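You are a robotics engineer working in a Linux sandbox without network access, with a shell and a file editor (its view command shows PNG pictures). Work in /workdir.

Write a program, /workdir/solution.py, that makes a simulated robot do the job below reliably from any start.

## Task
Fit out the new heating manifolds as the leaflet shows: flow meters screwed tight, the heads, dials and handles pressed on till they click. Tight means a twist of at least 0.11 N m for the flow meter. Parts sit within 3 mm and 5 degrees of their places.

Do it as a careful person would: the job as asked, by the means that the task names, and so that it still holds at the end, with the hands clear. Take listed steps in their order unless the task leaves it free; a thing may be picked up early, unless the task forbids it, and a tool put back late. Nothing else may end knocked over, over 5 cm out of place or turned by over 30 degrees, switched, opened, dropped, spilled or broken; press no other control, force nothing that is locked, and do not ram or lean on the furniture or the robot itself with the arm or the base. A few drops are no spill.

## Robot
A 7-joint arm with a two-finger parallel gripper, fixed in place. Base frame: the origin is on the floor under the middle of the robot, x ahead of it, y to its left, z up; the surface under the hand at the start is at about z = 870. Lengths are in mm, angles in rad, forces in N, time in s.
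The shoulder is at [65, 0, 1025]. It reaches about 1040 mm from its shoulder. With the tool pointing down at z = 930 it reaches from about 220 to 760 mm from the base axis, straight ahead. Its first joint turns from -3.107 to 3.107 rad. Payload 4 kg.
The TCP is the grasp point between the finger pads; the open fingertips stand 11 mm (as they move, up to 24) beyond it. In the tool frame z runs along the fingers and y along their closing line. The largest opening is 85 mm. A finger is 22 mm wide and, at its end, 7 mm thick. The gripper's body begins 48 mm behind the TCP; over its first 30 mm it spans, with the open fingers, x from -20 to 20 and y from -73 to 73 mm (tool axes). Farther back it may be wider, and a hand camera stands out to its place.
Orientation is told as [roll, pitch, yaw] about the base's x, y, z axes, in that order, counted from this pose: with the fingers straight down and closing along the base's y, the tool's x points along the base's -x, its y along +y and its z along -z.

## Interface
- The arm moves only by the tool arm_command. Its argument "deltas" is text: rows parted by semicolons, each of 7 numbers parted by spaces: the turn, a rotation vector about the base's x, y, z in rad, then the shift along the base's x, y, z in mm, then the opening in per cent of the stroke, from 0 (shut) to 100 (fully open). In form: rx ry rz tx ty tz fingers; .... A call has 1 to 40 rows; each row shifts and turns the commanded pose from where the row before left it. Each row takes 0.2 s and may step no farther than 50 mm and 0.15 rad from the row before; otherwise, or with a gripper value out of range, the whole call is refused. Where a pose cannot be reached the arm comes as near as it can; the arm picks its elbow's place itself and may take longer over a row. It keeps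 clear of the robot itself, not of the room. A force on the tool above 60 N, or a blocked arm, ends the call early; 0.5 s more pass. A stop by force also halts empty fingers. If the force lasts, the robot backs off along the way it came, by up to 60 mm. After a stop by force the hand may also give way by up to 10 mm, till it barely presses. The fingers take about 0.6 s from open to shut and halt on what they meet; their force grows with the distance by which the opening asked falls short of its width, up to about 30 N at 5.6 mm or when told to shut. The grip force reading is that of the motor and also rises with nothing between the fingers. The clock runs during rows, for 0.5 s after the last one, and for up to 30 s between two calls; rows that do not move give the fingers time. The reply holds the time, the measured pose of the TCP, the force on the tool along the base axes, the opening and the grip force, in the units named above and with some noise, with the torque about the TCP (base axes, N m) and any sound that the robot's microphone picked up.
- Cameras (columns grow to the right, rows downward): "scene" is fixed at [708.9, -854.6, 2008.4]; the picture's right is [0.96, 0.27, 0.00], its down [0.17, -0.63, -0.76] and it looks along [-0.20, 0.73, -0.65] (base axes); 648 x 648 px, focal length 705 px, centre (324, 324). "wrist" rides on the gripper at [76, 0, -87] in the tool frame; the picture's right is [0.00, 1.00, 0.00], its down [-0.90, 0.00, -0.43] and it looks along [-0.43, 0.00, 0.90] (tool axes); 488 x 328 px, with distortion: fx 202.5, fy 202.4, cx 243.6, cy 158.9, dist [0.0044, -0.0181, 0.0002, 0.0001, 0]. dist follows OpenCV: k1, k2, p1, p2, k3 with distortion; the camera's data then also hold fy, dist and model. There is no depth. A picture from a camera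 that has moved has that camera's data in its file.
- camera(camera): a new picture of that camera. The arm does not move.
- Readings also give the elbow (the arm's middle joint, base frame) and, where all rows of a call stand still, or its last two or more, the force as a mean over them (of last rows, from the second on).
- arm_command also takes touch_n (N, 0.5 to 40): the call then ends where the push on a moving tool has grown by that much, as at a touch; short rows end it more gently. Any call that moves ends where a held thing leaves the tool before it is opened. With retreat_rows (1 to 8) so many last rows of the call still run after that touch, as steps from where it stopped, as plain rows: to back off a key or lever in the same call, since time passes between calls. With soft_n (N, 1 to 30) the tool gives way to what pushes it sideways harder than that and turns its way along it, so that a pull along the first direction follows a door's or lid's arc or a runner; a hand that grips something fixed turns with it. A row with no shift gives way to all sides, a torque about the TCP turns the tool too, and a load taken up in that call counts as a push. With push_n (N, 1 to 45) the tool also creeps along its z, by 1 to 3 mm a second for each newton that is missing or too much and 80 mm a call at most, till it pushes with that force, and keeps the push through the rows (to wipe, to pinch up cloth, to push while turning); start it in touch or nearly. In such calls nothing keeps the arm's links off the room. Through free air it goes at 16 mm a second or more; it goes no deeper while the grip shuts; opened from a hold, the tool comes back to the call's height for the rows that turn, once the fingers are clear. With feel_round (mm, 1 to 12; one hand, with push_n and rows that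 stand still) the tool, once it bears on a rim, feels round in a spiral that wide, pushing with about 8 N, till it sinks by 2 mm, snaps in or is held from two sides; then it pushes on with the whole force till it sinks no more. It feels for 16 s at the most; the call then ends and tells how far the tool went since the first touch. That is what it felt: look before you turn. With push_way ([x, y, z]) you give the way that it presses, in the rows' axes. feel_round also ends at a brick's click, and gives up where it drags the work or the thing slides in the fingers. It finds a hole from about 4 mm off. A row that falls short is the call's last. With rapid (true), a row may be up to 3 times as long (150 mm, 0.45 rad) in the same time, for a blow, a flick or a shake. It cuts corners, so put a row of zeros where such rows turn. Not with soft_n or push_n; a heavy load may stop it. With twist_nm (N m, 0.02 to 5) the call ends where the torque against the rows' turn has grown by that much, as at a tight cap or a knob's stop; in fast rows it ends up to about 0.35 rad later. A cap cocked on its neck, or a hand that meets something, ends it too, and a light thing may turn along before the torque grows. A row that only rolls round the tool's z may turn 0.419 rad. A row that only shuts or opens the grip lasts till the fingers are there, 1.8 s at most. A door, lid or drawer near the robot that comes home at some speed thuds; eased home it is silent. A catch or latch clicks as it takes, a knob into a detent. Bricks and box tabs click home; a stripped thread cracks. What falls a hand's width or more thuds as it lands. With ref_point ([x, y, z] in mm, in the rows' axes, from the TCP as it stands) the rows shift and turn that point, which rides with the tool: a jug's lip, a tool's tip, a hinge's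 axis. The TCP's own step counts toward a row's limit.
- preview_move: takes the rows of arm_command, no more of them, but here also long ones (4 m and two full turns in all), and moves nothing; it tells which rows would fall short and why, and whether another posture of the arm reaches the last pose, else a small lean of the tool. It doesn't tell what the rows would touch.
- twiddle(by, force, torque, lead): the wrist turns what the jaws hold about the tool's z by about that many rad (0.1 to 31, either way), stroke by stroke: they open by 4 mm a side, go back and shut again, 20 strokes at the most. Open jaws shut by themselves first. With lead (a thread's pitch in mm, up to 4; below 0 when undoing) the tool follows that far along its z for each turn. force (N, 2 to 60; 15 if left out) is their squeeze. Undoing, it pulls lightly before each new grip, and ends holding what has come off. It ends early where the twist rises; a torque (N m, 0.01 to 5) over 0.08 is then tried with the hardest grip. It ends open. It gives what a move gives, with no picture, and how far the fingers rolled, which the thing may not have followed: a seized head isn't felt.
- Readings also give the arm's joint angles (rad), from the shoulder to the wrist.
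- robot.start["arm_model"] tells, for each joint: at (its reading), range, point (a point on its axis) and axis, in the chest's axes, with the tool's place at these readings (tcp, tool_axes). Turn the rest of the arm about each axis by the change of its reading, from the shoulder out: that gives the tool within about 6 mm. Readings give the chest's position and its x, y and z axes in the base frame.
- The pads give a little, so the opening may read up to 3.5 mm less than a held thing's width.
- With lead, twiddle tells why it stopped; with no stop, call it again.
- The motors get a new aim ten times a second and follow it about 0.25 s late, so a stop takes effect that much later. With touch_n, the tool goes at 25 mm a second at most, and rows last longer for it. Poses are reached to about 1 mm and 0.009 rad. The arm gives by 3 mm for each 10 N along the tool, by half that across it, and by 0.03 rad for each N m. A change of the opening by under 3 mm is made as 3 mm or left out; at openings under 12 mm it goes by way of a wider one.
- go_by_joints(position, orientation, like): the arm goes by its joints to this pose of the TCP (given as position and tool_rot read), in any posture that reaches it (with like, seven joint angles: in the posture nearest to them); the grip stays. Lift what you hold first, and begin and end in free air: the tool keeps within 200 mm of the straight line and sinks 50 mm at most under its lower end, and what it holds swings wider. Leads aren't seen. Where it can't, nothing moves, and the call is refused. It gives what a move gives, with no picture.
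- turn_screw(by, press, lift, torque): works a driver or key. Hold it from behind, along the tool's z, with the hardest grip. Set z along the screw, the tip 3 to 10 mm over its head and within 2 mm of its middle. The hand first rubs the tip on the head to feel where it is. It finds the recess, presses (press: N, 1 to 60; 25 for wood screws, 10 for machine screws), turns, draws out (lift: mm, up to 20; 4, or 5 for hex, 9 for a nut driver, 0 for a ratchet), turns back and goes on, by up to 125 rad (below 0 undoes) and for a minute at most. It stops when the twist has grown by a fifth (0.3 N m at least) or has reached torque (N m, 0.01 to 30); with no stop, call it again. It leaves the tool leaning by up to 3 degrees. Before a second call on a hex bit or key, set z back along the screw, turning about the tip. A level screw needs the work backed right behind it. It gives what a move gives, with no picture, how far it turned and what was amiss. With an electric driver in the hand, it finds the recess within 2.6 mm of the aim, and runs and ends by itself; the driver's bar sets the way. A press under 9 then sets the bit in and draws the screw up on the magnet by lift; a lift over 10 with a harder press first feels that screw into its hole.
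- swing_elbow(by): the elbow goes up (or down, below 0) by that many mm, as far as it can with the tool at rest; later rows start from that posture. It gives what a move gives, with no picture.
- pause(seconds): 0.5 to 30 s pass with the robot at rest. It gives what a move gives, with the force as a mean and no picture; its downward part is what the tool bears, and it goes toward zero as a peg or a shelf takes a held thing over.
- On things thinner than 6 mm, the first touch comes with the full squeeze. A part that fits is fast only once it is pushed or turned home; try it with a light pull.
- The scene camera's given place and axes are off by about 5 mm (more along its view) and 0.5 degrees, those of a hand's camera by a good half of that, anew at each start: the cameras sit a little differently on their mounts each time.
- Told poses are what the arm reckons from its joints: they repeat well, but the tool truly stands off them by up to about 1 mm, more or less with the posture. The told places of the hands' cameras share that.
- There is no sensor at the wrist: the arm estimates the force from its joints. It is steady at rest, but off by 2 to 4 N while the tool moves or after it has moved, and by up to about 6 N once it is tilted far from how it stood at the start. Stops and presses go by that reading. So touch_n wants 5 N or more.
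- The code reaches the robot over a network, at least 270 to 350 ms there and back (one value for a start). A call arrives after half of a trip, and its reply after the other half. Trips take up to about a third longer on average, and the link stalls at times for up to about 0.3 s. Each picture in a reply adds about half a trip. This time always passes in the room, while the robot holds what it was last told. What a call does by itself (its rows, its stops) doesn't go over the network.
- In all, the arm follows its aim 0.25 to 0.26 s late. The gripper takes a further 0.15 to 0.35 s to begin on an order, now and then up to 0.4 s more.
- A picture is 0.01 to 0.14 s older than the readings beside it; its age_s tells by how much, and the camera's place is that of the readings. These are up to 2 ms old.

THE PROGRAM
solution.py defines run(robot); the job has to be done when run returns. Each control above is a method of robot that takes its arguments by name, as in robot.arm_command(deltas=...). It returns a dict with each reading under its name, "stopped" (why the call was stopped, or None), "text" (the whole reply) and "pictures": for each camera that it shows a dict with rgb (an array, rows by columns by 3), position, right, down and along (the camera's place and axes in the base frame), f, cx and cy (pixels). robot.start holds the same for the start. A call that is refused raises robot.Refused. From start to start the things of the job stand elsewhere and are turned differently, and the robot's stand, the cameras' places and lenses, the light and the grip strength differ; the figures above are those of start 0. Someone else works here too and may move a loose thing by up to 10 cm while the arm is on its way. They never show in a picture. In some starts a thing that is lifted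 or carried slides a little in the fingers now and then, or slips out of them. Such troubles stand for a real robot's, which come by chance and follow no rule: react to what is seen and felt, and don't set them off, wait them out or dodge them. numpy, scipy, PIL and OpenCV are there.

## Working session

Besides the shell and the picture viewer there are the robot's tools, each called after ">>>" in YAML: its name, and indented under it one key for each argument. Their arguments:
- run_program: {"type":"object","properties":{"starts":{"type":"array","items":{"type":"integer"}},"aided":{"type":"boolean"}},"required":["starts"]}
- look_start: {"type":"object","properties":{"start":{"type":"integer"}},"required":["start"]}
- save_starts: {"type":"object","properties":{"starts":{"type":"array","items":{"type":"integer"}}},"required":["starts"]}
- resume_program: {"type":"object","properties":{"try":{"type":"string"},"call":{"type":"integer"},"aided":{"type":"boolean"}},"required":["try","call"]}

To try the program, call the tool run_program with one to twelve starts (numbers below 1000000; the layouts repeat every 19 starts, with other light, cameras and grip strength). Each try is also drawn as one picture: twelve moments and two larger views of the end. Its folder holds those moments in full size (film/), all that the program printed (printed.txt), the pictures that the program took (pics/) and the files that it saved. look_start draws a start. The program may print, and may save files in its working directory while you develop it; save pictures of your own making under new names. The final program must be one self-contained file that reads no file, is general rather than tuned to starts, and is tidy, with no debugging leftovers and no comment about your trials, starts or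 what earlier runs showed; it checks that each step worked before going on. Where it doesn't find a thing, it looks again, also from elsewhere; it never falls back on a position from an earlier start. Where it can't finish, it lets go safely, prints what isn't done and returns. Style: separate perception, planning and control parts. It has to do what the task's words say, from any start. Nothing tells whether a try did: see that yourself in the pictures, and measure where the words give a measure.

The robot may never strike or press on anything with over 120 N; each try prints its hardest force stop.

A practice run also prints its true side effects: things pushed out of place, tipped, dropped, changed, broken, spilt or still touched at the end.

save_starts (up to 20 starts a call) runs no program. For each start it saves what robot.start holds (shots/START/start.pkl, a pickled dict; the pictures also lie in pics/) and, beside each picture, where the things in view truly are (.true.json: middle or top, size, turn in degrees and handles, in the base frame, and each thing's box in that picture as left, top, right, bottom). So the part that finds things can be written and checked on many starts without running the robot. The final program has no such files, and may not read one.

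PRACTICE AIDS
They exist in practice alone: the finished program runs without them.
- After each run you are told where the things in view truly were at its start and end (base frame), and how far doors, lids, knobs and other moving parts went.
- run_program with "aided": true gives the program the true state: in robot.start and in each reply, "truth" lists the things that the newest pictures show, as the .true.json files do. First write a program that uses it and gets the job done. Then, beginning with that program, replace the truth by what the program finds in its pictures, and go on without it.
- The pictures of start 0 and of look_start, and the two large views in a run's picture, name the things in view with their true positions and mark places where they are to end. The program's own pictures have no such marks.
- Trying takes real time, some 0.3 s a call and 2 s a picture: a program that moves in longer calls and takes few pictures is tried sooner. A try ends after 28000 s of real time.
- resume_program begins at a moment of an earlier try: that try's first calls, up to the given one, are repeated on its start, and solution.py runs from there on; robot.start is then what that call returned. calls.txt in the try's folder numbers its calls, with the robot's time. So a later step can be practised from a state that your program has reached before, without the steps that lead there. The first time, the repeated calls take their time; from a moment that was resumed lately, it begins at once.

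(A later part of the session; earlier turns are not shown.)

View /workdir/dev/leaf0.png

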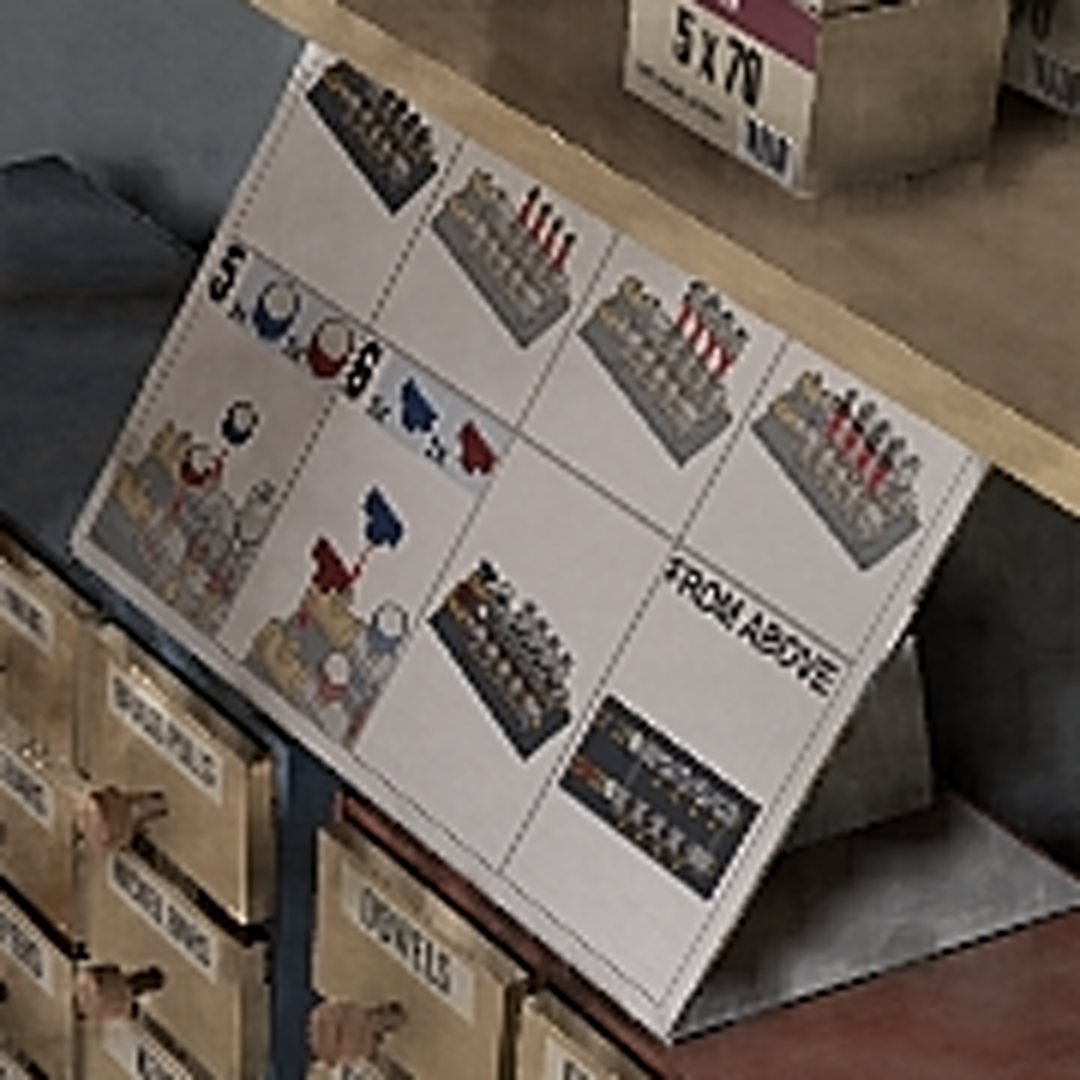

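View /workdir/dev/sc0.png

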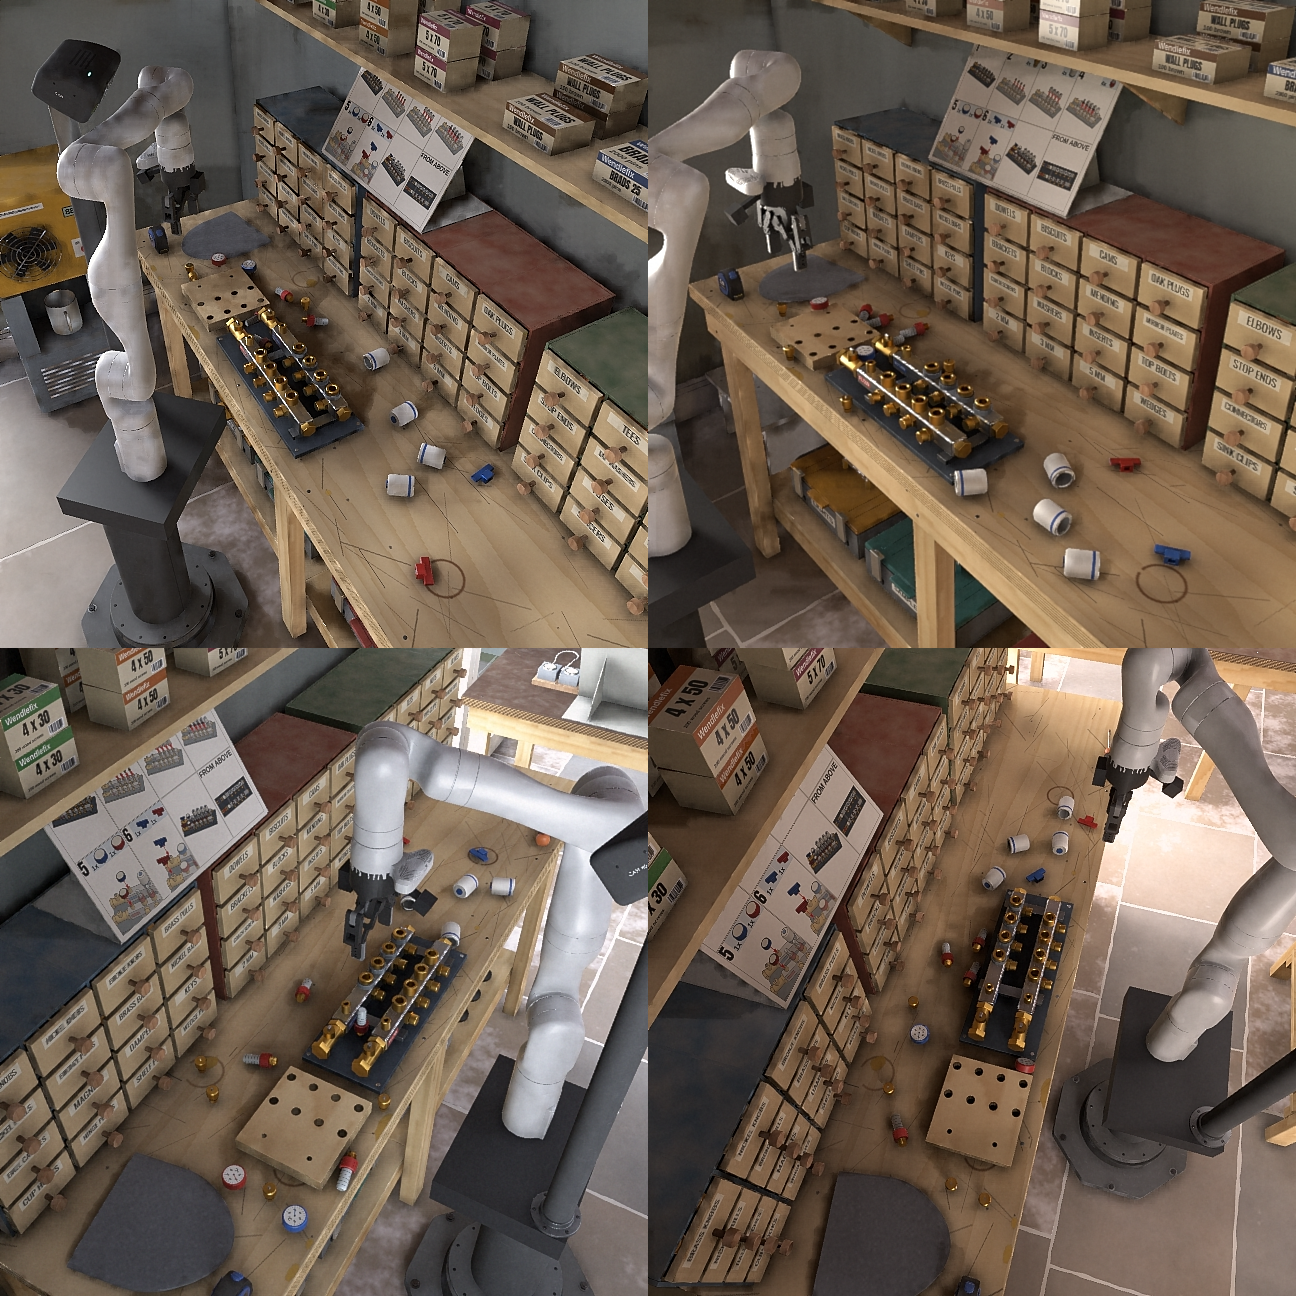

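View /workdir/dev/sc4.png

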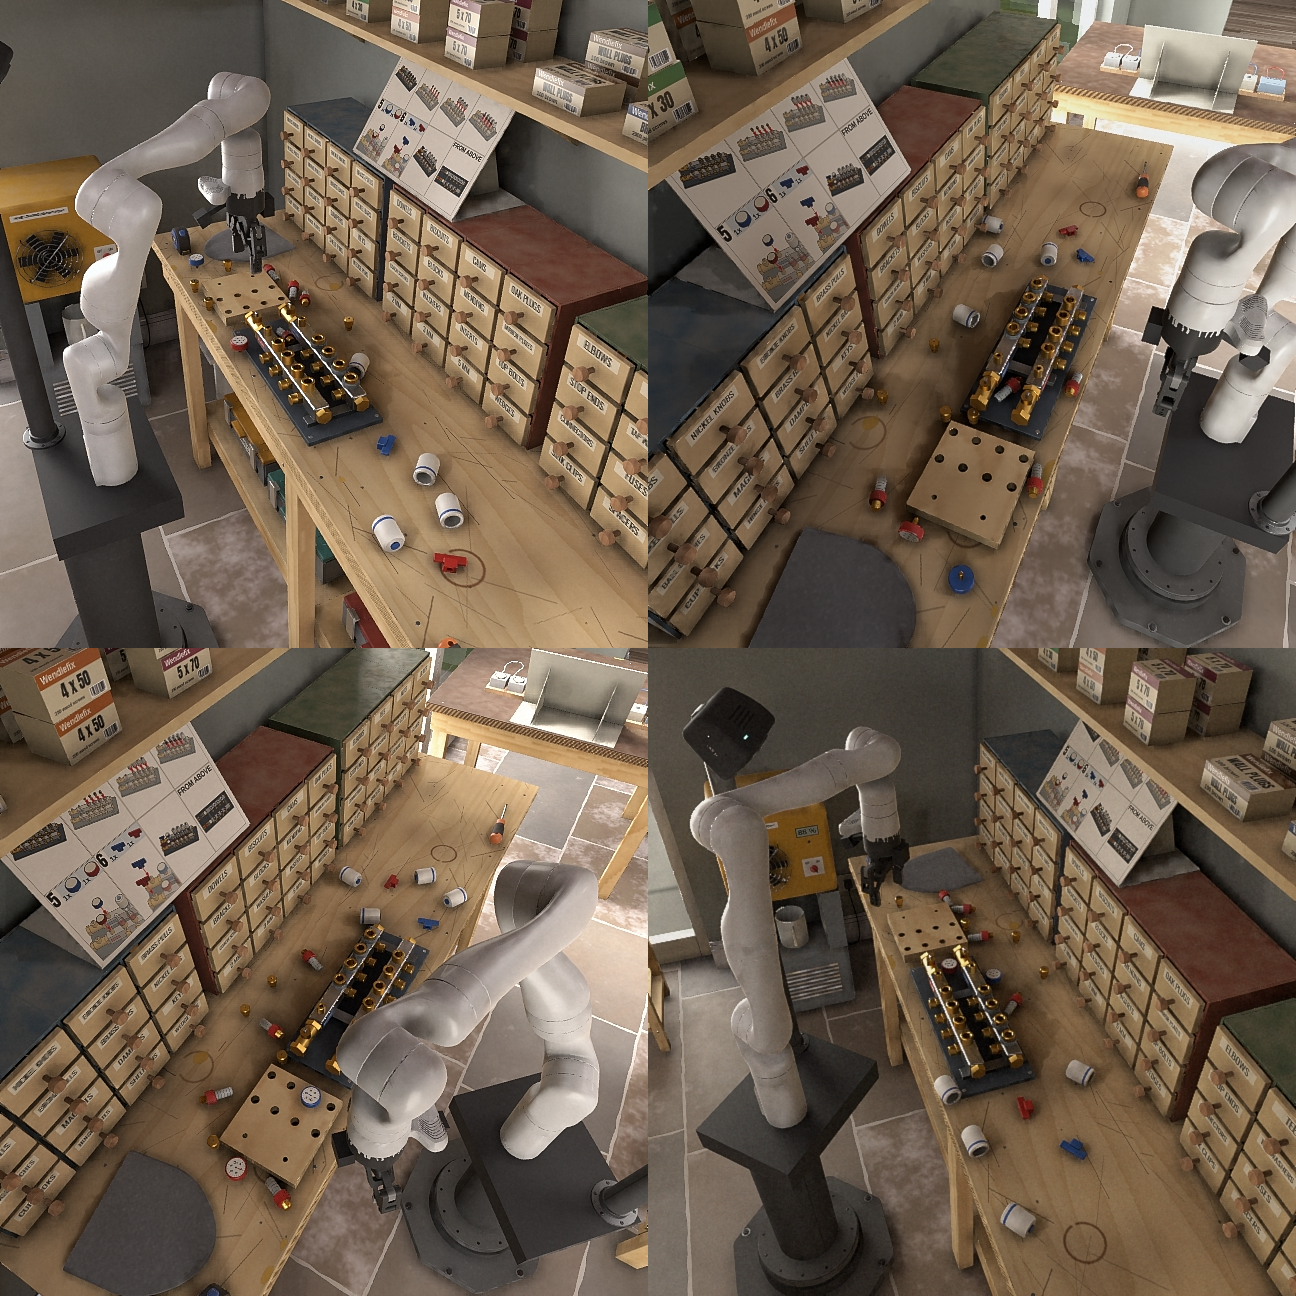

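View /workdir/dev/sc8.png

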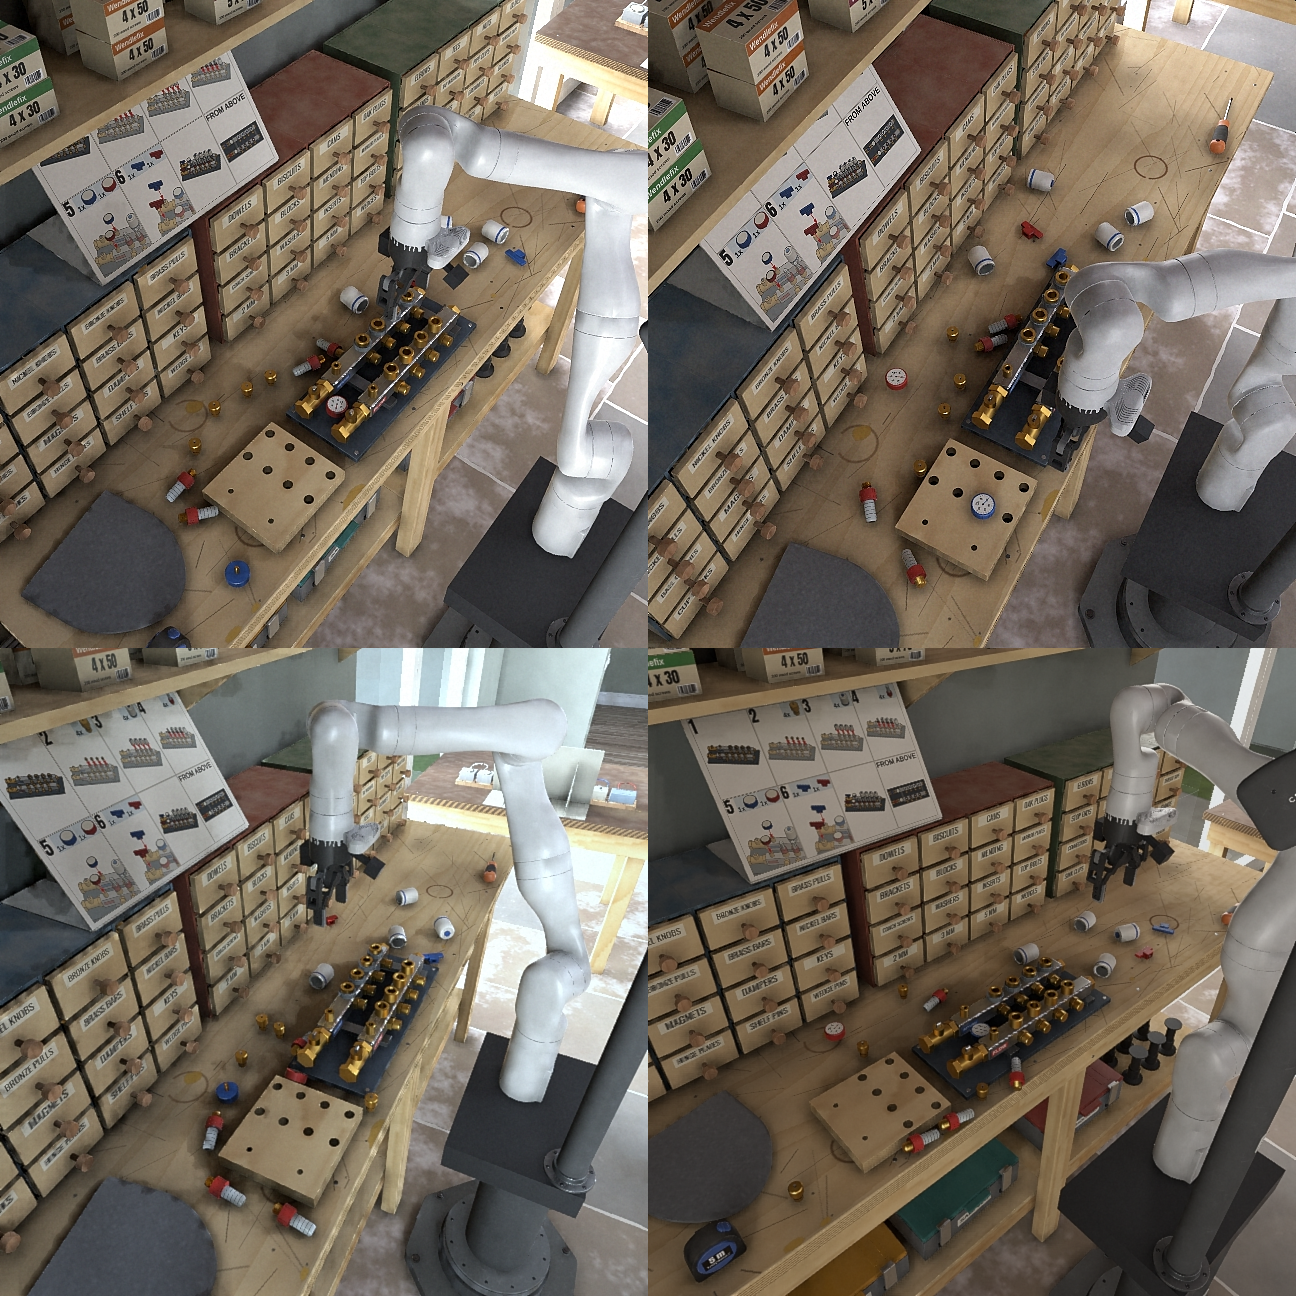

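View /workdir/dev/sc12.png

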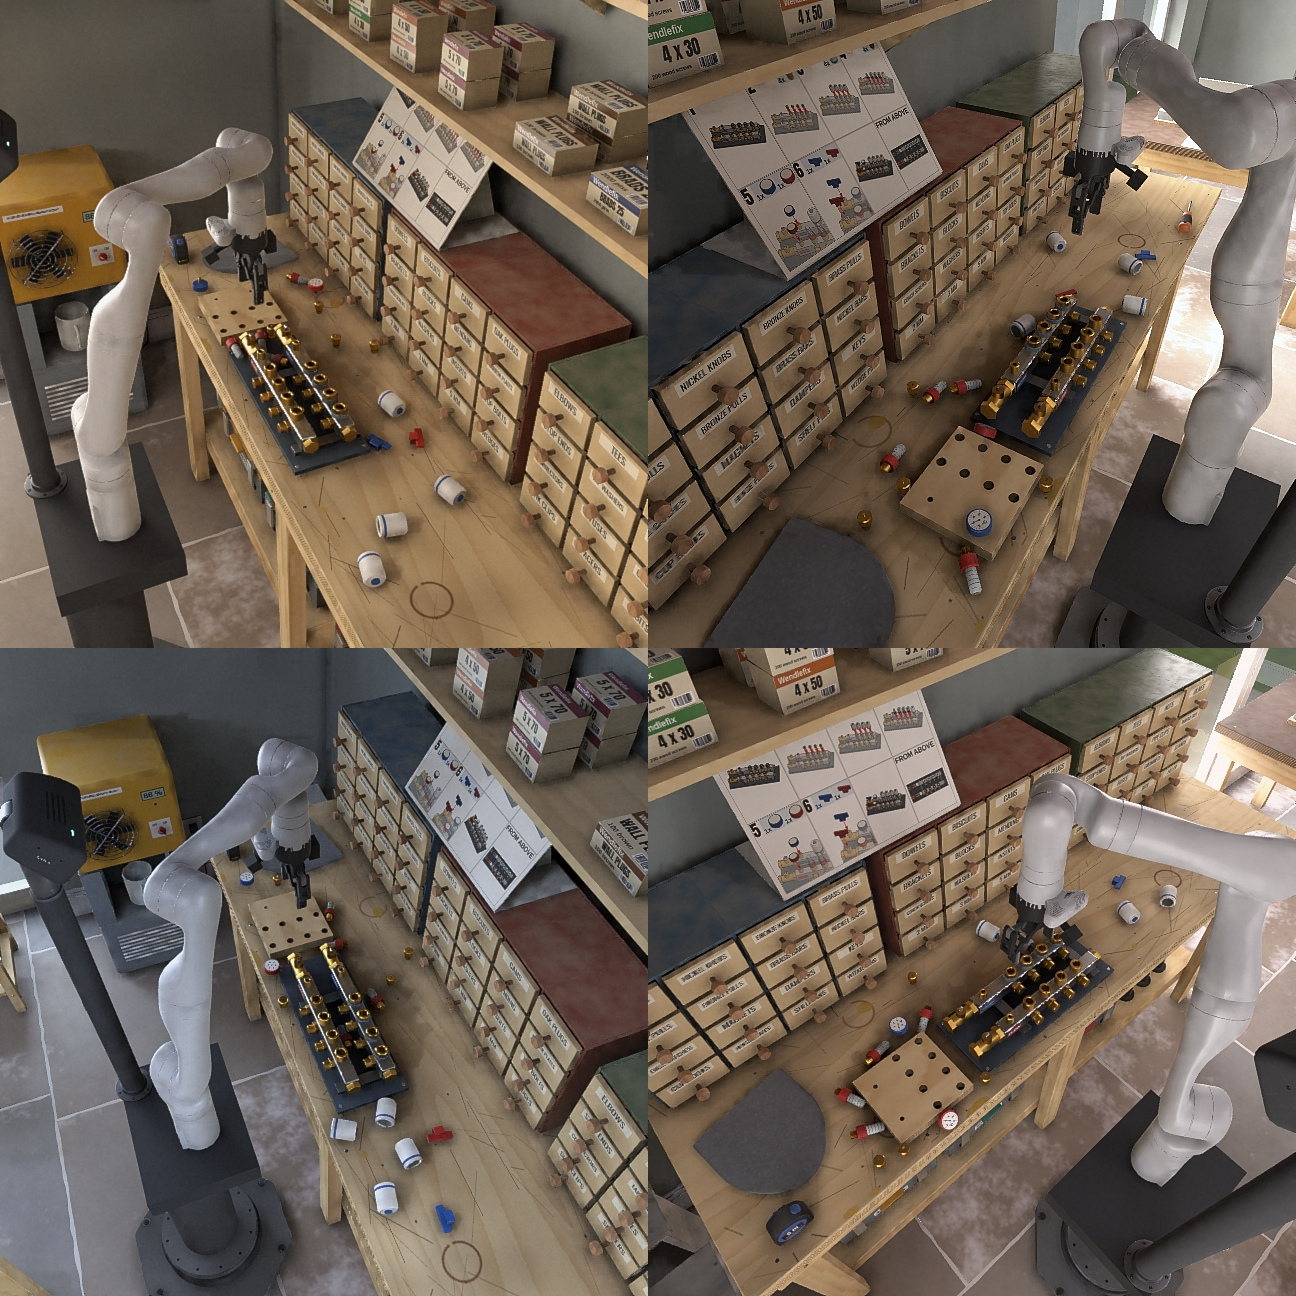

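View /workdir/dev/sc16.png

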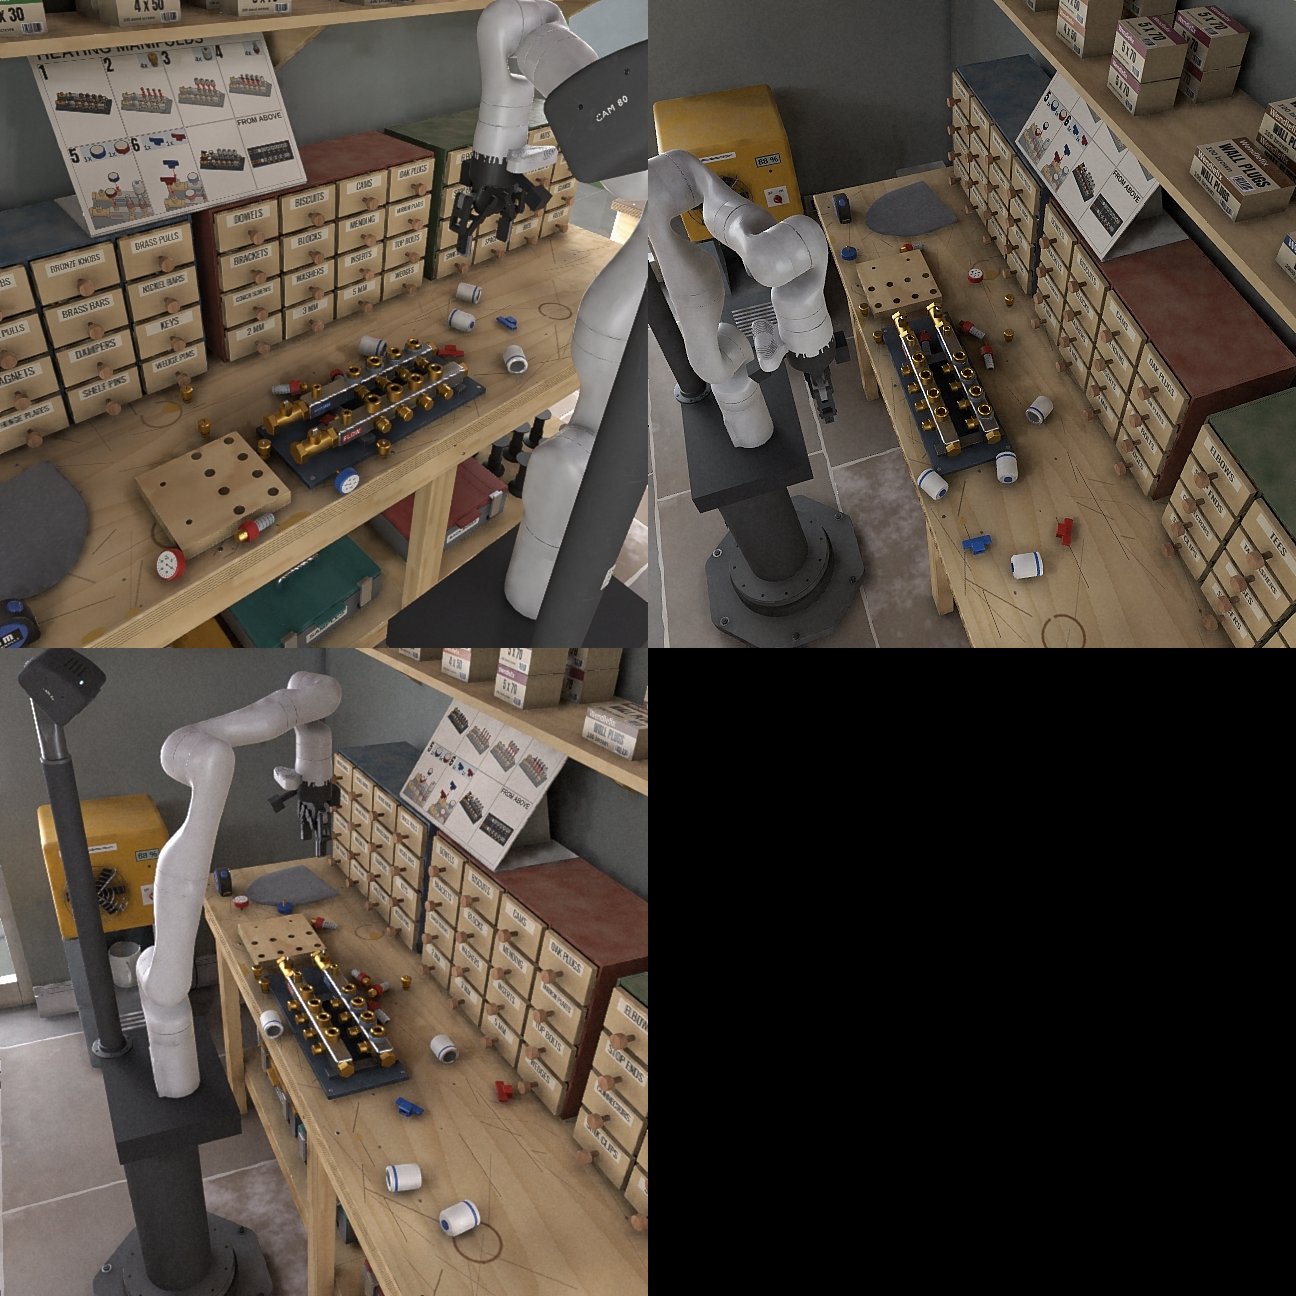

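```bash
cd /workdir && python3 -c "
import json,pickle
for s in range(19):
    d=pickle.load(open(f'shots/{s}/start.pkl','rb'))
    t=json.load(open(f'shots/{s}/pics/000_scene.true.json'))['things']
    print('==',s,d['position'],d['tool_rot'],d['pictures']['scene']['position'],d['pictures']['scene']['f'],d['pictures']['wrist']['f'],len(t))
    by={}
    for x in t: by.setdefault(x['name'],[]).append('(%d,%d,%d y%d t%d)'%(*x['centre'],x['yaw'],x['tilt']))
    for k,v in by.items(): print('  ',k[:12],*v)
"
```

```text
== 0 [43.8, 373.5, 1158.0] [0.002, -0.002, 0.0] [ 708.9 -854.6 2008.4] 704.9 202.5 16
   valve insert (292,478,888 y49 t0) (146,354,888 y-173 t0) (-51,535,888 y-155 t0) (-30,510,881 y36 t79)
   flow meter (238,302,895 y149 t99) (190,396,883 y149 t90) (226,505,883 y142 t99) (332,425,883 y19 t99)
   valve head (629,-11,890 y9 t90) (600,171,890 y51 t90) (680,77,890 y174 t90) (511,326,890 y-133 t90)
   dial thermom (11,589,886 y-47 t0) (102,582,886 y-70 t0)
   wing handle (703,-171,878 y109 t90) (786,69,878 y-126 t90)
== 1 [375.1, 31.3, 1184.8] [-0.002, 0.0, -0.002] [ -206.8 -1176.3  1815.5] 831.7 202.5 16
   valve insert (430,189,888 y83 t0) (653,-65,888 y-166 t0) (425,-41,888 y156 t0) (508,364,888 y-81 t0)
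   flow meter (689,103,883 y162 t99) (643,231,883 y-140 t99) (620,95,883 y82 t98) (652,185,883 y159 t99)
   valve head (598,-433,890 y-116 t90) (474,-605,890 y-48 t90) (464,-364,890 y149 t90) (510,-506,890 y-88 t90)
   dial thermom (574,306,894 y-128 t8) (533,60,898 y160 t0)
   wing handle (709,-486,878 y141 t90) (602,-673,878 y124 t90)
== 2 [347.9, 142.4, 1210.4] [0.0, 0.0, 0.0] [ -38.9  968.5 2037.4] 791.1 202.5 16
   valve insert (553,337,888 y-16 t0) (360,452,888 y124 t0) (278,203,888 y-101 t0) (611,293,888 y103 t0)
   flow meter (392,73,915 y-1 t0) (524,225,883 y16 t99) (546,30,883 y-74 t99) (271,353,883 y101 t99)
   valve head (482,-338,890 y113 t90) (387,-437,890 y-99 t90) (313,-479,890 y-158 t90) (351,-266,890 y-161 t90)
   dial thermom (423,460,886 y-2 t0) (299,473,886 y150 t0)
   wing handle (609,-545,878 y-14 t90) (408,-588,878 y157 t90)
== 3 [315.6, -203.7, 1199.9] [0.002, 0.002, -0.002] [ 359.2  598.8 1965.4] 553.6 202.5 16
   valve insert (441,460,888 y117 t0) (630,127,888 y-172 t0) (614,323,888 y-84 t0) (376,468,888 y128 t0)
   flow meter (529,21,883 y-96 t99) (569,392,883 y-55 t99) (536,-72,883 y-6 t98) (598,-11,883 y-67 t99)
   valve head (417,-406,890 y-81 t90) (552,-248,890 y-112 t90) (428,-536,890 y92 t90) (519,-377,890 y32 t90)
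   dial thermom (365,204,883 y74 t46) (593,195,886 y-49 t0)
   wing handle (361,-512,878 y170 t90) (451,-296,878 y52 t90)
== 4 [376.0, 0.6, 1175.3] [0.0, 0.0, 0.0] [  -47.3 -1165.8  1872. ] 738.0 202.5 16
   valve insert (377,401,888 y130 t0) (489,464,888 y-137 t0) (382,306,888 y-106 t0) (652,83,888 y95 t0)
   flow meter (599,284,883 y-118 t99) (492,93,895 y93 t99) (581,386,883 y-85 t99) (609,235,883 y65 t99)
   valve head (593,-71,890 y-135 t90) (419,-497,890 y84 t90) (560,-397,890 y-136 t90) (540,-497,890 y-112 t90)
   dial thermom (388,111,886 y-171 t0) (420,514,886 y-157 t0)
   wing handle (486,-582,878 y144 t90) (530,-298,878 y44 t90)
== 5 [228.3, 299.1, 1160.4] [0.0, 0.0, -0.002] [ 287.3  856.8 1786.3] 558.9 202.5 16
   valve insert (678,156,888 y159 t0) (529,288,888 y153 t0) (711,319,888 y-17 t0) (580,305,888 y-31 t0)
   flow meter (377,365,883 y-79 t99) (375,133,883 y-93 t99) (489,205,895 y64 t99) (617,496,883 y-70 t99)
   valve head (653,50,890 y169 t90) (676,-172,890 y87 t90) (548,-230,890 y-76 t90) (725,-290,890 y-1 t90)
   dial thermom (533,529,890 y5 t90) (428,568,886 y28 t180)
   wing handle (532,-363,878 y48 t90) (468,-275,878 y-33 t90)
== 6 [455.3, 65.1, 1118.4] [0.0, 0.0, 0.0] [ 576.4  270.6 1881.4] 527.8 202.5 16
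   valve insert (526,-254,888 y46 t0) (580,-390,888 y77 t0) (506,-452,888 y2 t0) (692,-113,888 y125 t0)
   flow meter (533,-332,883 y-57 t99) (593,7,883 y-67 t99) (674,-210,883 y-172 t99) (400,-493,883 y115 t99)
   valve head (34,-685,890 y176 t90) (227,-735,890 y-58 t90) (-10,-586,890 y-164 t90) (222,-585,890 y-19 t90)
   dial thermom (658,-52,886 y-6 t0) (492,-147,895 y165 t0)
   wing handle (121,-698,878 y47 t90) (84,-531,878 y-29 t90)
== 7 [157.0, 341.8, 1161.1] [-0.002, 0.002, 0.0] [ 855.  -671.9 2013.5] 686.7 202.5 16
   valve insert (343,633,888 y18 t0) (459,535,888 y151 t0) (-9,634,888 y-27 t0) (201,624,888 y-94 t0)
   flow meter (163,687,883 y-169 t99) (434,407,883 y-11 t98) (258,599,883 y-153 t99) (97,709,883 y43 t99)
   valve head (661,-88,890 y169 t90) (644,273,890 y-10 t90) (520,25,890 y-43 t90) (414,112,890 y-34 t90)
   dial thermom (251,437,898 y67 t0) (356,462,886 y21 t0)
   wing handle (574,149,878 y-52 t90) (696,102,878 y-10 t90)
== 8 [426.8, 18.0, 1147.5] [-0.004, 0.0, 0.0] [ -16.9  816.5 2104.7] 795.0 202.5 16
   valve insert (637,340,888 y20 t0) (648,189,888 y58 t0) (666,259,888 y-12 t0) (633,139,888 y-141 t0)
   flow meter (604,410,883 y90 t99) (598,66,883 y65 t99) (542,432,883 y-123 t99) (591,6,884 y-49 t101)
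   valve head (632,-126,890 y169 t90) (502,-405,890 y91 t90) (620,-440,890 y-152 t90) (509,-497,890 y176 t90)
   dial thermom (484,124,898 y-32 t0) (421,467,886 y-32 t180)
   wing handle (566,-258,878 y-172 t90) (432,-469,878 y165 t90)
== 9 [294.9, 233.9, 1118.0] [0.0, 0.002, -0.002] [ 168.6  794.3 2184.7] 835.9 202.5 16
   valve insert (547,174,888 y-163 t0) (615,22,888 y69 t0) (552,107,888 y-85 t0) (529,289,888 y96 t0)
   flow meter (454,441,883 y-34 t99) (544,1,883 y-29 t99) (575,380,883 y130 t99) (541,-51,883 y49 t99)
   valve head (419,-433,890 y58 t90) (452,-344,890 y157 t90) (653,-163,890 y-37 t90) (642,-422,890 y8 t90)
   dial thermom (655,159,886 y54 t0) (402,304,895 y107 t0)
   wing handle (603,-289,878 y-18 t90) (520,-249,878 y82 t90)
== 10 [463.4, 91.1, 1119.1] [-0.005, -0.007, -0.001] [  85.6  886.9 1649.7] 554.7 202.5 16
   valve insert (561,203,888 y-97 t0) (545,305,888 y87 t0) (289,295,888 y-17 t0) (519,208,888 y100 t0)
   flow meter (503,459,883 y110 t99) (423,540,883 y178 t99) (457,226,895 y-94 t99) (310,533,883 y177 t99)
   valve head (424,-200,890 y117 t90) (520,16,890 y88 t90) (331,-287,890 y-56 t90) (465,-396,890 y49 t90)
   dial thermom (433,304,883 y43 t46) (529,378,886 y145 t180)
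   wing handle (613,-213,878 y52 t90) (323,-172,878 y33 t90)
== 11 [363.3, -97.7, 1160.4] [0.0, -0.002, -0.002] [-175.1  740.3 1707.6] 591.4 202.5 16
   valve insert (564,354,888 y17 t0) (333,255,888 y64 t0) (654,193,888 y21 t0) (375,600,888 y-149 t0)
   flow meter (327,399,883 y-96 t99) (324,177,886 y-135 t82) (591,154,883 y98 t99) (321,326,883 y-97 t99)
   valve head (472,-353,890 y-110 t90) (573,-318,890 y101 t90) (424,-210,890 y111 t90) (573,-107,890 y85 t90)
   dial thermom (636,373,886 y143 t0) (434,167,898 y56 t0)
   wing handle (398,-335,878 y90 t90) (430,-457,878 y-157 t90)
== 12 [426.7, 171.7, 1118.5] [0.0, 0.0, -0.004] [  -53.4 -1284.7  2158.4] 890.2 202.5 16
   valve insert (516,306,888 y-70 t0) (713,158,888 y-98 t0) (658,351,888 y-139 t0) (640,211,888 y-97 t0)
   flow meter (413,272,895 y-86 t99) (477,267,895 y-104 t99) (662,489,883 y-39 t99) (483,194,895 y122 t99)
   valve head (508,-335,890 y167 t90) (648,-304,890 y104 t90) (429,-411,890 y78 t90) (659,-41,890 y100 t90)
   dial thermom (684,434,886 y93 t0) (421,568,886 y77 t180)
   wing handle (663,-141,878 y69 t90) (583,-123,878 y116 t90)
== 13 [404.3, -219.3, 1146.4] [0.0, 0.0, 0.0] [ 103.7  729.9 1691.7] 562.0 202.5 16
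   valve insert (590,131,888 y-1 t0) (476,319,888 y18 t0) (276,198,888 y65 t0) (493,398,888 y119 t0)
   flow meter (509,68,883 y139 t98) (529,280,883 y-84 t99) (312,382,883 y136 t99) (552,112,883 y11 t99)
   valve head (303,-343,890 y-170 t90) (366,-503,890 y158 t90) (567,-505,890 y-41 t90) (489,-148,890 y75 t90)
   dial thermom (418,154,883 y-21 t46) (333,320,895 y-90 t0)
   wing handle (454,-316,878 y56 t90) (346,-579,878 y-159 t90)
== 14 [391.2, 241.7, 1178.0] [0.0, 0.0, 0.0] [  81.5 -744.2 2220.2] 695.9 202.5 16
   valve insert (445,561,888 y-31 t0) (328,171,888 y-149 t0) (667,201,888 y-17 t0) (591,142,888 y174 t0)
   flow meter (508,297,883 y165 t99) (538,108,883 y10 t98) (426,28,895 y87 t99) (539,409,883 y63 t99)
   valve head (343,-180,890 y149 t90) (364,-342,890 y75 t90) (440,-173,890 y-30 t90) (444,-272,890 y-89 t90)
   dial thermom (336,277,886 y-112 t0) (367,590,886 y109 t0)
   wing handle (525,-253,878 y-10 t90) (459,-414,878 y-97 t90)
== 15 [459.9, 12.0, 1118.8] [0.0, -0.002, -0.001] [  56.3  517.  1909. ] 529.2 202.5 16Traceback (most recent call last):
  File "<string>", line 8, in <module>
    for x in t: by.setdefault(x['name'],[]).append('(%d,%d,%d y%d t%d)'%(*x['centre'],x['yaw'],x['tilt']))
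                                                                                      ~^^^^^^^
KeyError: 'yaw'
```

```bash
cd /workdir && python3 -c "
import json,pickle
for s in range(15,19):
    d=pickle.load(open(f'shots/{s}/start.pkl','rb'))
    t=json.load(open(f'shots/{s}/pics/000_scene.true.json'))['things']
    print('==',s,d['position'],d['tool_rot'],d['pictures']['scene']['position'],d['pictures']['scene']['f'],d['pictures']['wrist']['f'],len(t))
    by={}
    for x in t:
        if 'yaw' not in x: print(x); continue
        by.setdefault(x['name'],[]).append('(%d,%d,%d y%d t%d)'%(*x['centre'],x['yaw'],x['tilt']))
    for k,v in by.items(): print('  ',k[:12],*v)
import numpy as np
d=pickle.load(open('shots/1/start.pkl','rb'));p=d['pictures']['scene']
def ray(u,v): return p['along']+p['right']*(u-p['cx'])/p['f']+p['down']*(v-p['cy'])/p['f']
def hit(u,v,ax,val):
    r=ray(u,v);return (p['position']+r*(val-p['position'][ax])/r[ax]).round()
for q in [(340,322),(535,452),(192,258),(40,293),(440,640)]: print(q,hit(*q,2,870))
x=hit(535,452,2,870)[0]
for q in [(281,163),(417,217),(555,295),(476,83)]: print(q,hit(*q,0,x),hit(*q,0,x+100))
"; pip list 2>/dev/null | head -50; which gcc g++ cc clang; lscpu | head -20
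```

```text
== 15 [459.9, 12.0, 1118.8] [0.0, -0.002, -0.001] [  56.3  517.  1909. ] 529.2 202.5 16
{'name': 'dowels drawer', 'centre': [846.0, 54.0, 1145.0], 'handles': [[735.0, 54.0, 1148.0]], 'moves': 'slides', 'axis': [-1.0, 0.0, 0.0], 'now': 0.0, 'shut_open': [0.0, 160.0], 'box': [235, 180, 291, 236]}
   valve insert (383,403,888 y81 t0) (692,145,888 y55 t0) (396,451,888 y-138 t0) (390,188,888 y119 t0)
   flow meter (590,321,883 y-79 t99) (464,434,883 y-111 t99) (544,421,883 y-156 t99) (588,192,883 y125 t99)
   valve head (485,-398,890 y-15 t90) (678,-85,890 y13 t90) (455,-523,890 y123 t90) (596,-121,890 y6 t90)
   dial thermom (380,302,883 y-98 t46) (607,249,886 y5 t0)
   wing handle (583,-476,878 y-70 t90)
== 16 [356.1, -119.9, 1204.6] [0.002, 0.002, -0.003] [-226.3  630.1 1638.7] 630.1 202.5 16
   valve insert (659,288,888 y-12 t0) (452,248,888 y-116 t0) (335,87,888 y34 t0) (558,304,888 y9 t0)
   flow meter (328,343,883 y-82 t99) (567,120,883 y178 t99) (529,31,887 y25 t79) (430,141,895 y97 t99)
   valve head (370,-294,890 y141 t90) (608,-416,890 y-155 t90) (571,-87,890 y-152 t90) (531,-312,890 y15 t90)
   dial thermom (340,465,883 y41 t46) (322,181,890 y-90 t90)
   wing handle (475,-222,878 y-131 t90) (476,-407,878 y172 t90)
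== 17 [222.0, -303.6, 1187.4] [0.002, 0.002, -0.002] [  205.4 -1015.2  2107.1] 703.8 202.5 16
   valve insert (667,-49,888 y-31 t0) (384,49,888 y-124 t0) (376,145,888 y-126 t0) (712,55,888 y-145 t0)
   flow meter (478,-12,895 y-101 t97) (601,-85,883 y-99 t99) (595,2,883 y-54 t99) (548,322,883 y7 t99)
   valve head (384,-356,890 y115 t90) (650,-264,890 y-147 t90) (487,-565,890 y-12 t90) (531,-371,890 y72 t90)
   dial thermom (663,158,886 y-150 t0) (390,364,886 y-97 t180)
   wing handle (583,-525,878 y58 t90) (422,-494,878 y174 t90)
== 18 [429.0, 165.4, 1172.3] [0.0, 0.0, 0.0] [  -70.  -1226.9  1845.2] 742.2 202.5 16
   valve insert (284,83,888 y-154 t0) (428,148,888 y-149 t0) (585,-12,888 y-170 t0) (284,141,888 y101 t0)
   flow meter (520,-9,883 y30 t99) (504,299,883 y42 t98) (483,-84,883 y-22 t98) (500,48,883 y96 t99)
   valve head (258,-53,890 y174 t90) (343,-510,890 y168 t90) (555,-246,890 y-92 t90) (386,-611,890 y7 t90)
   dial thermom (332,460,886 y72 t0) (438,416,887 y80 t176)
   wing handle (610,-381,878 y-113 t90) (422,-359,878 y121 t90)
(340, 322) [871.  53. 870.]
(535, 452) [ 834. -522.  870.]
(192, 258) [794. 555. 870.]
(40, 293) [408. 625. 870.]
(440, 640) [ 407. -691.  870.]
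(281, 163) [ 834.  210. 1212.] [ 934.  343. 1154.]
(417, 217) [ 834. -200. 1219.] [ 934. -106. 1161.]
(555, 295) [ 834. -512. 1185.] [ 934. -448. 1124.]
(476, 83) [ 834. -310. 1483.] [ 934. -227. 1451.]which: no gcc in (/usr/local/sbin:/usr/local/bin:/usr/sbin:/usr/bin:/sbin:/bin)
which: no g++ in (/usr/local/sbin:/usr/local/bin:/usr/sbin:/usr/bin:/sbin:/bin)
which: no cc in (/usr/local/sbin:/usr/local/bin:/usr/sbin:/usr/bin:/sbin:/bin)
which: no clang in (/usr/local/sbin:/usr/local/bin:/usr/sbin:/usr/bin:/sbin:/bin)
bash: lscpu: command not found
```

```bash
cd /workdir && cat > dev/base.py <<'EOF'
import numpy as np, pickle, time
from scipy.spatial.transform import Rotation as Rot
R0 = np.diag([-1., 1., -1.])
CAM_T = np.array([76., 0, -87])
CAM_R = np.array([[0, 1, 0], [-0.9021, 0, -0.4316], [-0.4316, 0, 0.9021]]).T
def rpy(r): return Rot.from_euler('xyz', r).as_matrix() @ R0
def rv(v): return Rot.from_rotvec(v).as_matrix()
class Arm:
    def __init__(s, robot):
        s.r = robot; s.last = robot.start; s.g = 100; s.log = []
    @property
    def p(s): return np.array(s.last['position'], float)
    @property
    def R(s): return rpy(s.last['tool_rot'])
    def go(s, p=None, R=None, g=None, step=40, hold=0, **kw):
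        p = s.p if p is None else np.array(p, float); R = s.R if R is None else R
        if g is not None: s.g = g
        d = p - s.p; w = Rot.from_matrix(R @ s.R.T).as_rotvec()
        n = int(max(1, np.ceil(np.linalg.norm(d) / step), np.ceil(np.linalg.norm(w) / 0.14)))
        rows = [' '.join('%.5f' % x for x in [*(w / n), *(d / n), s.g])] * n + ['0 0 0 0 0 0 %f' % s.g] * hold
        for i in range(0, len(rows), 40):
            s.last = s.r.arm_command(deltas=';'.join(rows[i:i + 40]), **kw)
            if s.last['stopped']: print('STOP', s.last['stopped']); break
        return s.last
    def cam_to(s, c, R):
        return s.go(np.array(c) - R @ CAM_T, R)
    def look(s, target, dist, R):
        return s.cam_to(np.array(target) - dist * (R @ CAM_R[:, 2]), R)
    def pic(s, tag='', cam='wrist'):
        r = s.r.camera(camera=cam); s.log.append((tag, r)); return r
    def save(s, name='log.pkl'): pickle.dump(s.log, open(name, 'wb'))
EOF
cat dev/base.py > solution.py; cat >> solution.py <<'EOF'
def run(robot):
    a = Arm(robot)
    print(robot.start.get('truth'))
    t=time.time()
    r = a.go([400, 0, 1300]); print(r['text'], r.keys(), time.time()-t)
    R = rpy([0, -0.75, 0])
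    r = a.look([900, -10, 1330], 330, R); print(r['text'])
    t=time.time(); r = a.pic('leaf'); print(r['text'], r.keys(), time.time()-t)
    for y in (140, 40, -60, -160):
        for z in (1400, 1290):
            r = a.look([900 + (z-1330)*0.45, y, z], 200, R); a.pic('leaf')
            if r['stopped']: break
    a.go([400, 0, 1300]); a.go(R=rpy([0,0,0]))
    R = rpy([0, 0.446, 0])
    for y in (300, 100, -100, -300, -500):
        a.look([540, y, 870], 330, R); a.pic('top')
    for y in (-200, -100, 0, 100):
        a.look([530, y, 900], 190, R); a.pic('close')
    a.save()
EOF
```

```text
(no output)
```

>>> run_program:
  starts: [1]
  aided: true

```text
start 1: the program ran to its end; ended at 48 s after 39 calls; force stops 0; side effects: none; picture: runs/003_start1/film.png
truly, at the start (base frame, mm): valve insert middle [430.0, 189.0, 888.0], turned 83.0 degrees; valve insert middle [653.0, -65.0, 888.0], turned -166.0 degrees; valve insert middle [425.0, -41.0, 888.0], turned 156.0 degrees; valve insert middle [508.0, 364.0, 888.0], turned -81.0 degrees; flow meter middle [689.0, 103.0, 883.0], turned 162.0 degrees; valve head middle [598.0, -433.0, 890.0], turned -116.0 degrees; flow meter middle [643.0, 231.0, 883.0], turned -140.0 degrees; valve head middle [474.0, -605.0, 890.0], turned -48.0 degrees; flow meter middle [620.0, 95.0, 883.0], turned 82.0 degrees; valve head middle [464.0, -364.0, 890.0], turned 149.0 degrees; flow meter middle [652.0, 185.0, 883.0], turned 159.0 degrees; valve head middle [510.0, -506.0, 890.0], turned -88.0 degrees; dial thermometer middle [574.0, 306.0, 894.0], turned -128.0 degrees; wing handle middle [709.0, -486.0, 878.0], turned 141.0 degrees; dial thermometer middle [533.0, 60.0, 898.0], turned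 160.0 degrees; wing handle middle [602.0, -673.0, 878.0], turned 124.0 degrees
truly, at the end (base frame, mm): valve insert middle [430.0, 189.0, 888.0], turned 83.0 degrees; valve insert middle [653.0, -65.0, 888.0], turned -166.0 degrees; valve insert middle [425.0, -41.0, 888.0], turned 156.0 degrees; valve insert middle [508.0, 364.0, 888.0], turned -81.0 degrees; flow meter middle [689.0, 103.0, 883.0], turned 162.0 degrees; valve head middle [598.0, -433.0, 890.0], turned -116.0 degrees; flow meter middle [643.0, 231.0, 883.0], turned -140.0 degrees; valve head middle [474.0, -605.0, 890.0], turned -48.0 degrees; flow meter middle [620.0, 95.0, 883.0], turned 82.0 degrees; valve head middle [464.0, -364.0, 890.0], turned 149.0 degrees; flow meter middle [652.0, 185.0, 883.0], turned 159.0 degrees; valve head middle [510.0, -506.0, 890.0], turned -88.0 degrees; dial thermometer middle [574.0, 306.0, 894.0], turned -128.0 degrees; wing handle middle [709.0, -486.0, 878.0], turned 141.0 degrees; dial thermometer middle [533.0, 60.0, 898.0], turned 160.0 degrees; wing handle middle [602.0, -673.0, 878.0], turned 124.0 degrees
, {'name': 'valve head', 'centre': [464.0, -364.0, 890.0], 'size': [40.0, 40.0, 53.0], 'yaw': 149.0, 'tilt': 90, 'foot_top_z': [870.0, 910.0]}, {'name': 'flow meter', 'centre': [652.0, 185.0, 883.0], 'size': [27.0, 27.0, 66.0], 'yaw': 159.0, 'tilt': 99, 'foot_top_z': [865.0, 901.0]}, {'name': 'valve head', 'centre': [510.0, -506.0, 890.0], 'size': [40.0, 40.0, 53.0], 'yaw': -88.0, 'tilt': 90, 'foot_top_z': [870.0, 910.0]}, {'name': 'dial thermometer', 'centre': [574.0, 306.0, 894.0], 'size': [40.0, 40.0, 32.0], 'yaw': -128.0, 'tilt': 8, 'foot_top_z': [874.0, 914.0]}, {'name': 'wing handle', 'centre': [709.0, -486.0, 878.0], 'size': [54.0, 16.0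, 28.0], 'yaw': 141.0, 'tilt': 90, 'foot_top_z': [870.0, 886.0]}, {'name': 'dial thermometer', 'centre': [533.0, 60.0, 898.0], 'size': [40.0, 40.0, 32.0], 'yaw': 160.0, 'tilt': 0, 'foot_top_z': [882.0, 914.0]}, {'name': 'wing handle', 'centre': [602.0, -673.0, 878.0], 'size': [54.0, 16.0, 28.0], 'yaw': 124.0, 'tilt': 90, 'foot_top_z': [870.0, 886.0]}]
time: 2.4
position: [394.3, 7.1, 1275.2]
tool_rot: [-0.002, 0.0, -0.002]
ft_force: [-0.9, 0.8, -2.3]
torque: [-0.18, -0.05, 0.02]
grip_width: 85.1
finger_force: 0.0
joint angles: [2.285, -0.199, 2.002, 0.998, 0.206, 2.051, 2.958]
elbow: [122.0, -49.0, 1438.1]
out of reach, approached as far as the arm can: row 4 (row 4: joint 6 at its end (1 is at the shoulder); short by 27.0 mm and 0.0 rad)
joints allow a turn about the tool's z of: [6.109, 0.0]
chest position: [0.1, 0.1, 1024.7]
chest axes: [[1.0, 0.0, 0.0], [0.0, 1.0, 0.0], [0.0, 0.0, 1.0]] dict_keys(['stopped', 'text', 'time', 'position', 'tool_rot', 'ft_force', 'torque', 'grip_width', 'finger_force', 'joint angles', 'elbow', 'out of reach, approached as far as the arm can', "joints allow a turn about the tool's z of", 'chest position', 'chest axes', 'truth', 'pictures']) 0.6102783679962158
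time: 5.2
position: [575.7, -2.8, 1368.5]
tool_rot: [-0.002, -0.443, 0.0]
ft_force: [0.1, 1.3, -0.4]
torque: [-0.21, 0.01, -0.07]
grip_width: 85.1
finger_force: 0.1
joint angles: [2.918, -0.51, 2.051, 0.234, 0.86, 2.051, 3.06]
elbow: [259.1, -30.0, 1395.0]
out of reach, approached as far as the arm can: row 6 (row 6: joint 6, 7 at its end (1 is at the shoulder); short by 31.0 mm and 0.052 rad)
joints allow a turn about the tool's z of: [6.109, 0.0]
chest position: [0.1, 0.1, 1024.7]
chest axes: [[1.0, 0.0, 0.0], [0.0, 1.0, 0.0], [0.0, 0.0, 1.0]]
taken dict_keys(['stopped', 'text', 'taken', 'truth', 'pictures']) 0.7363829612731934
```

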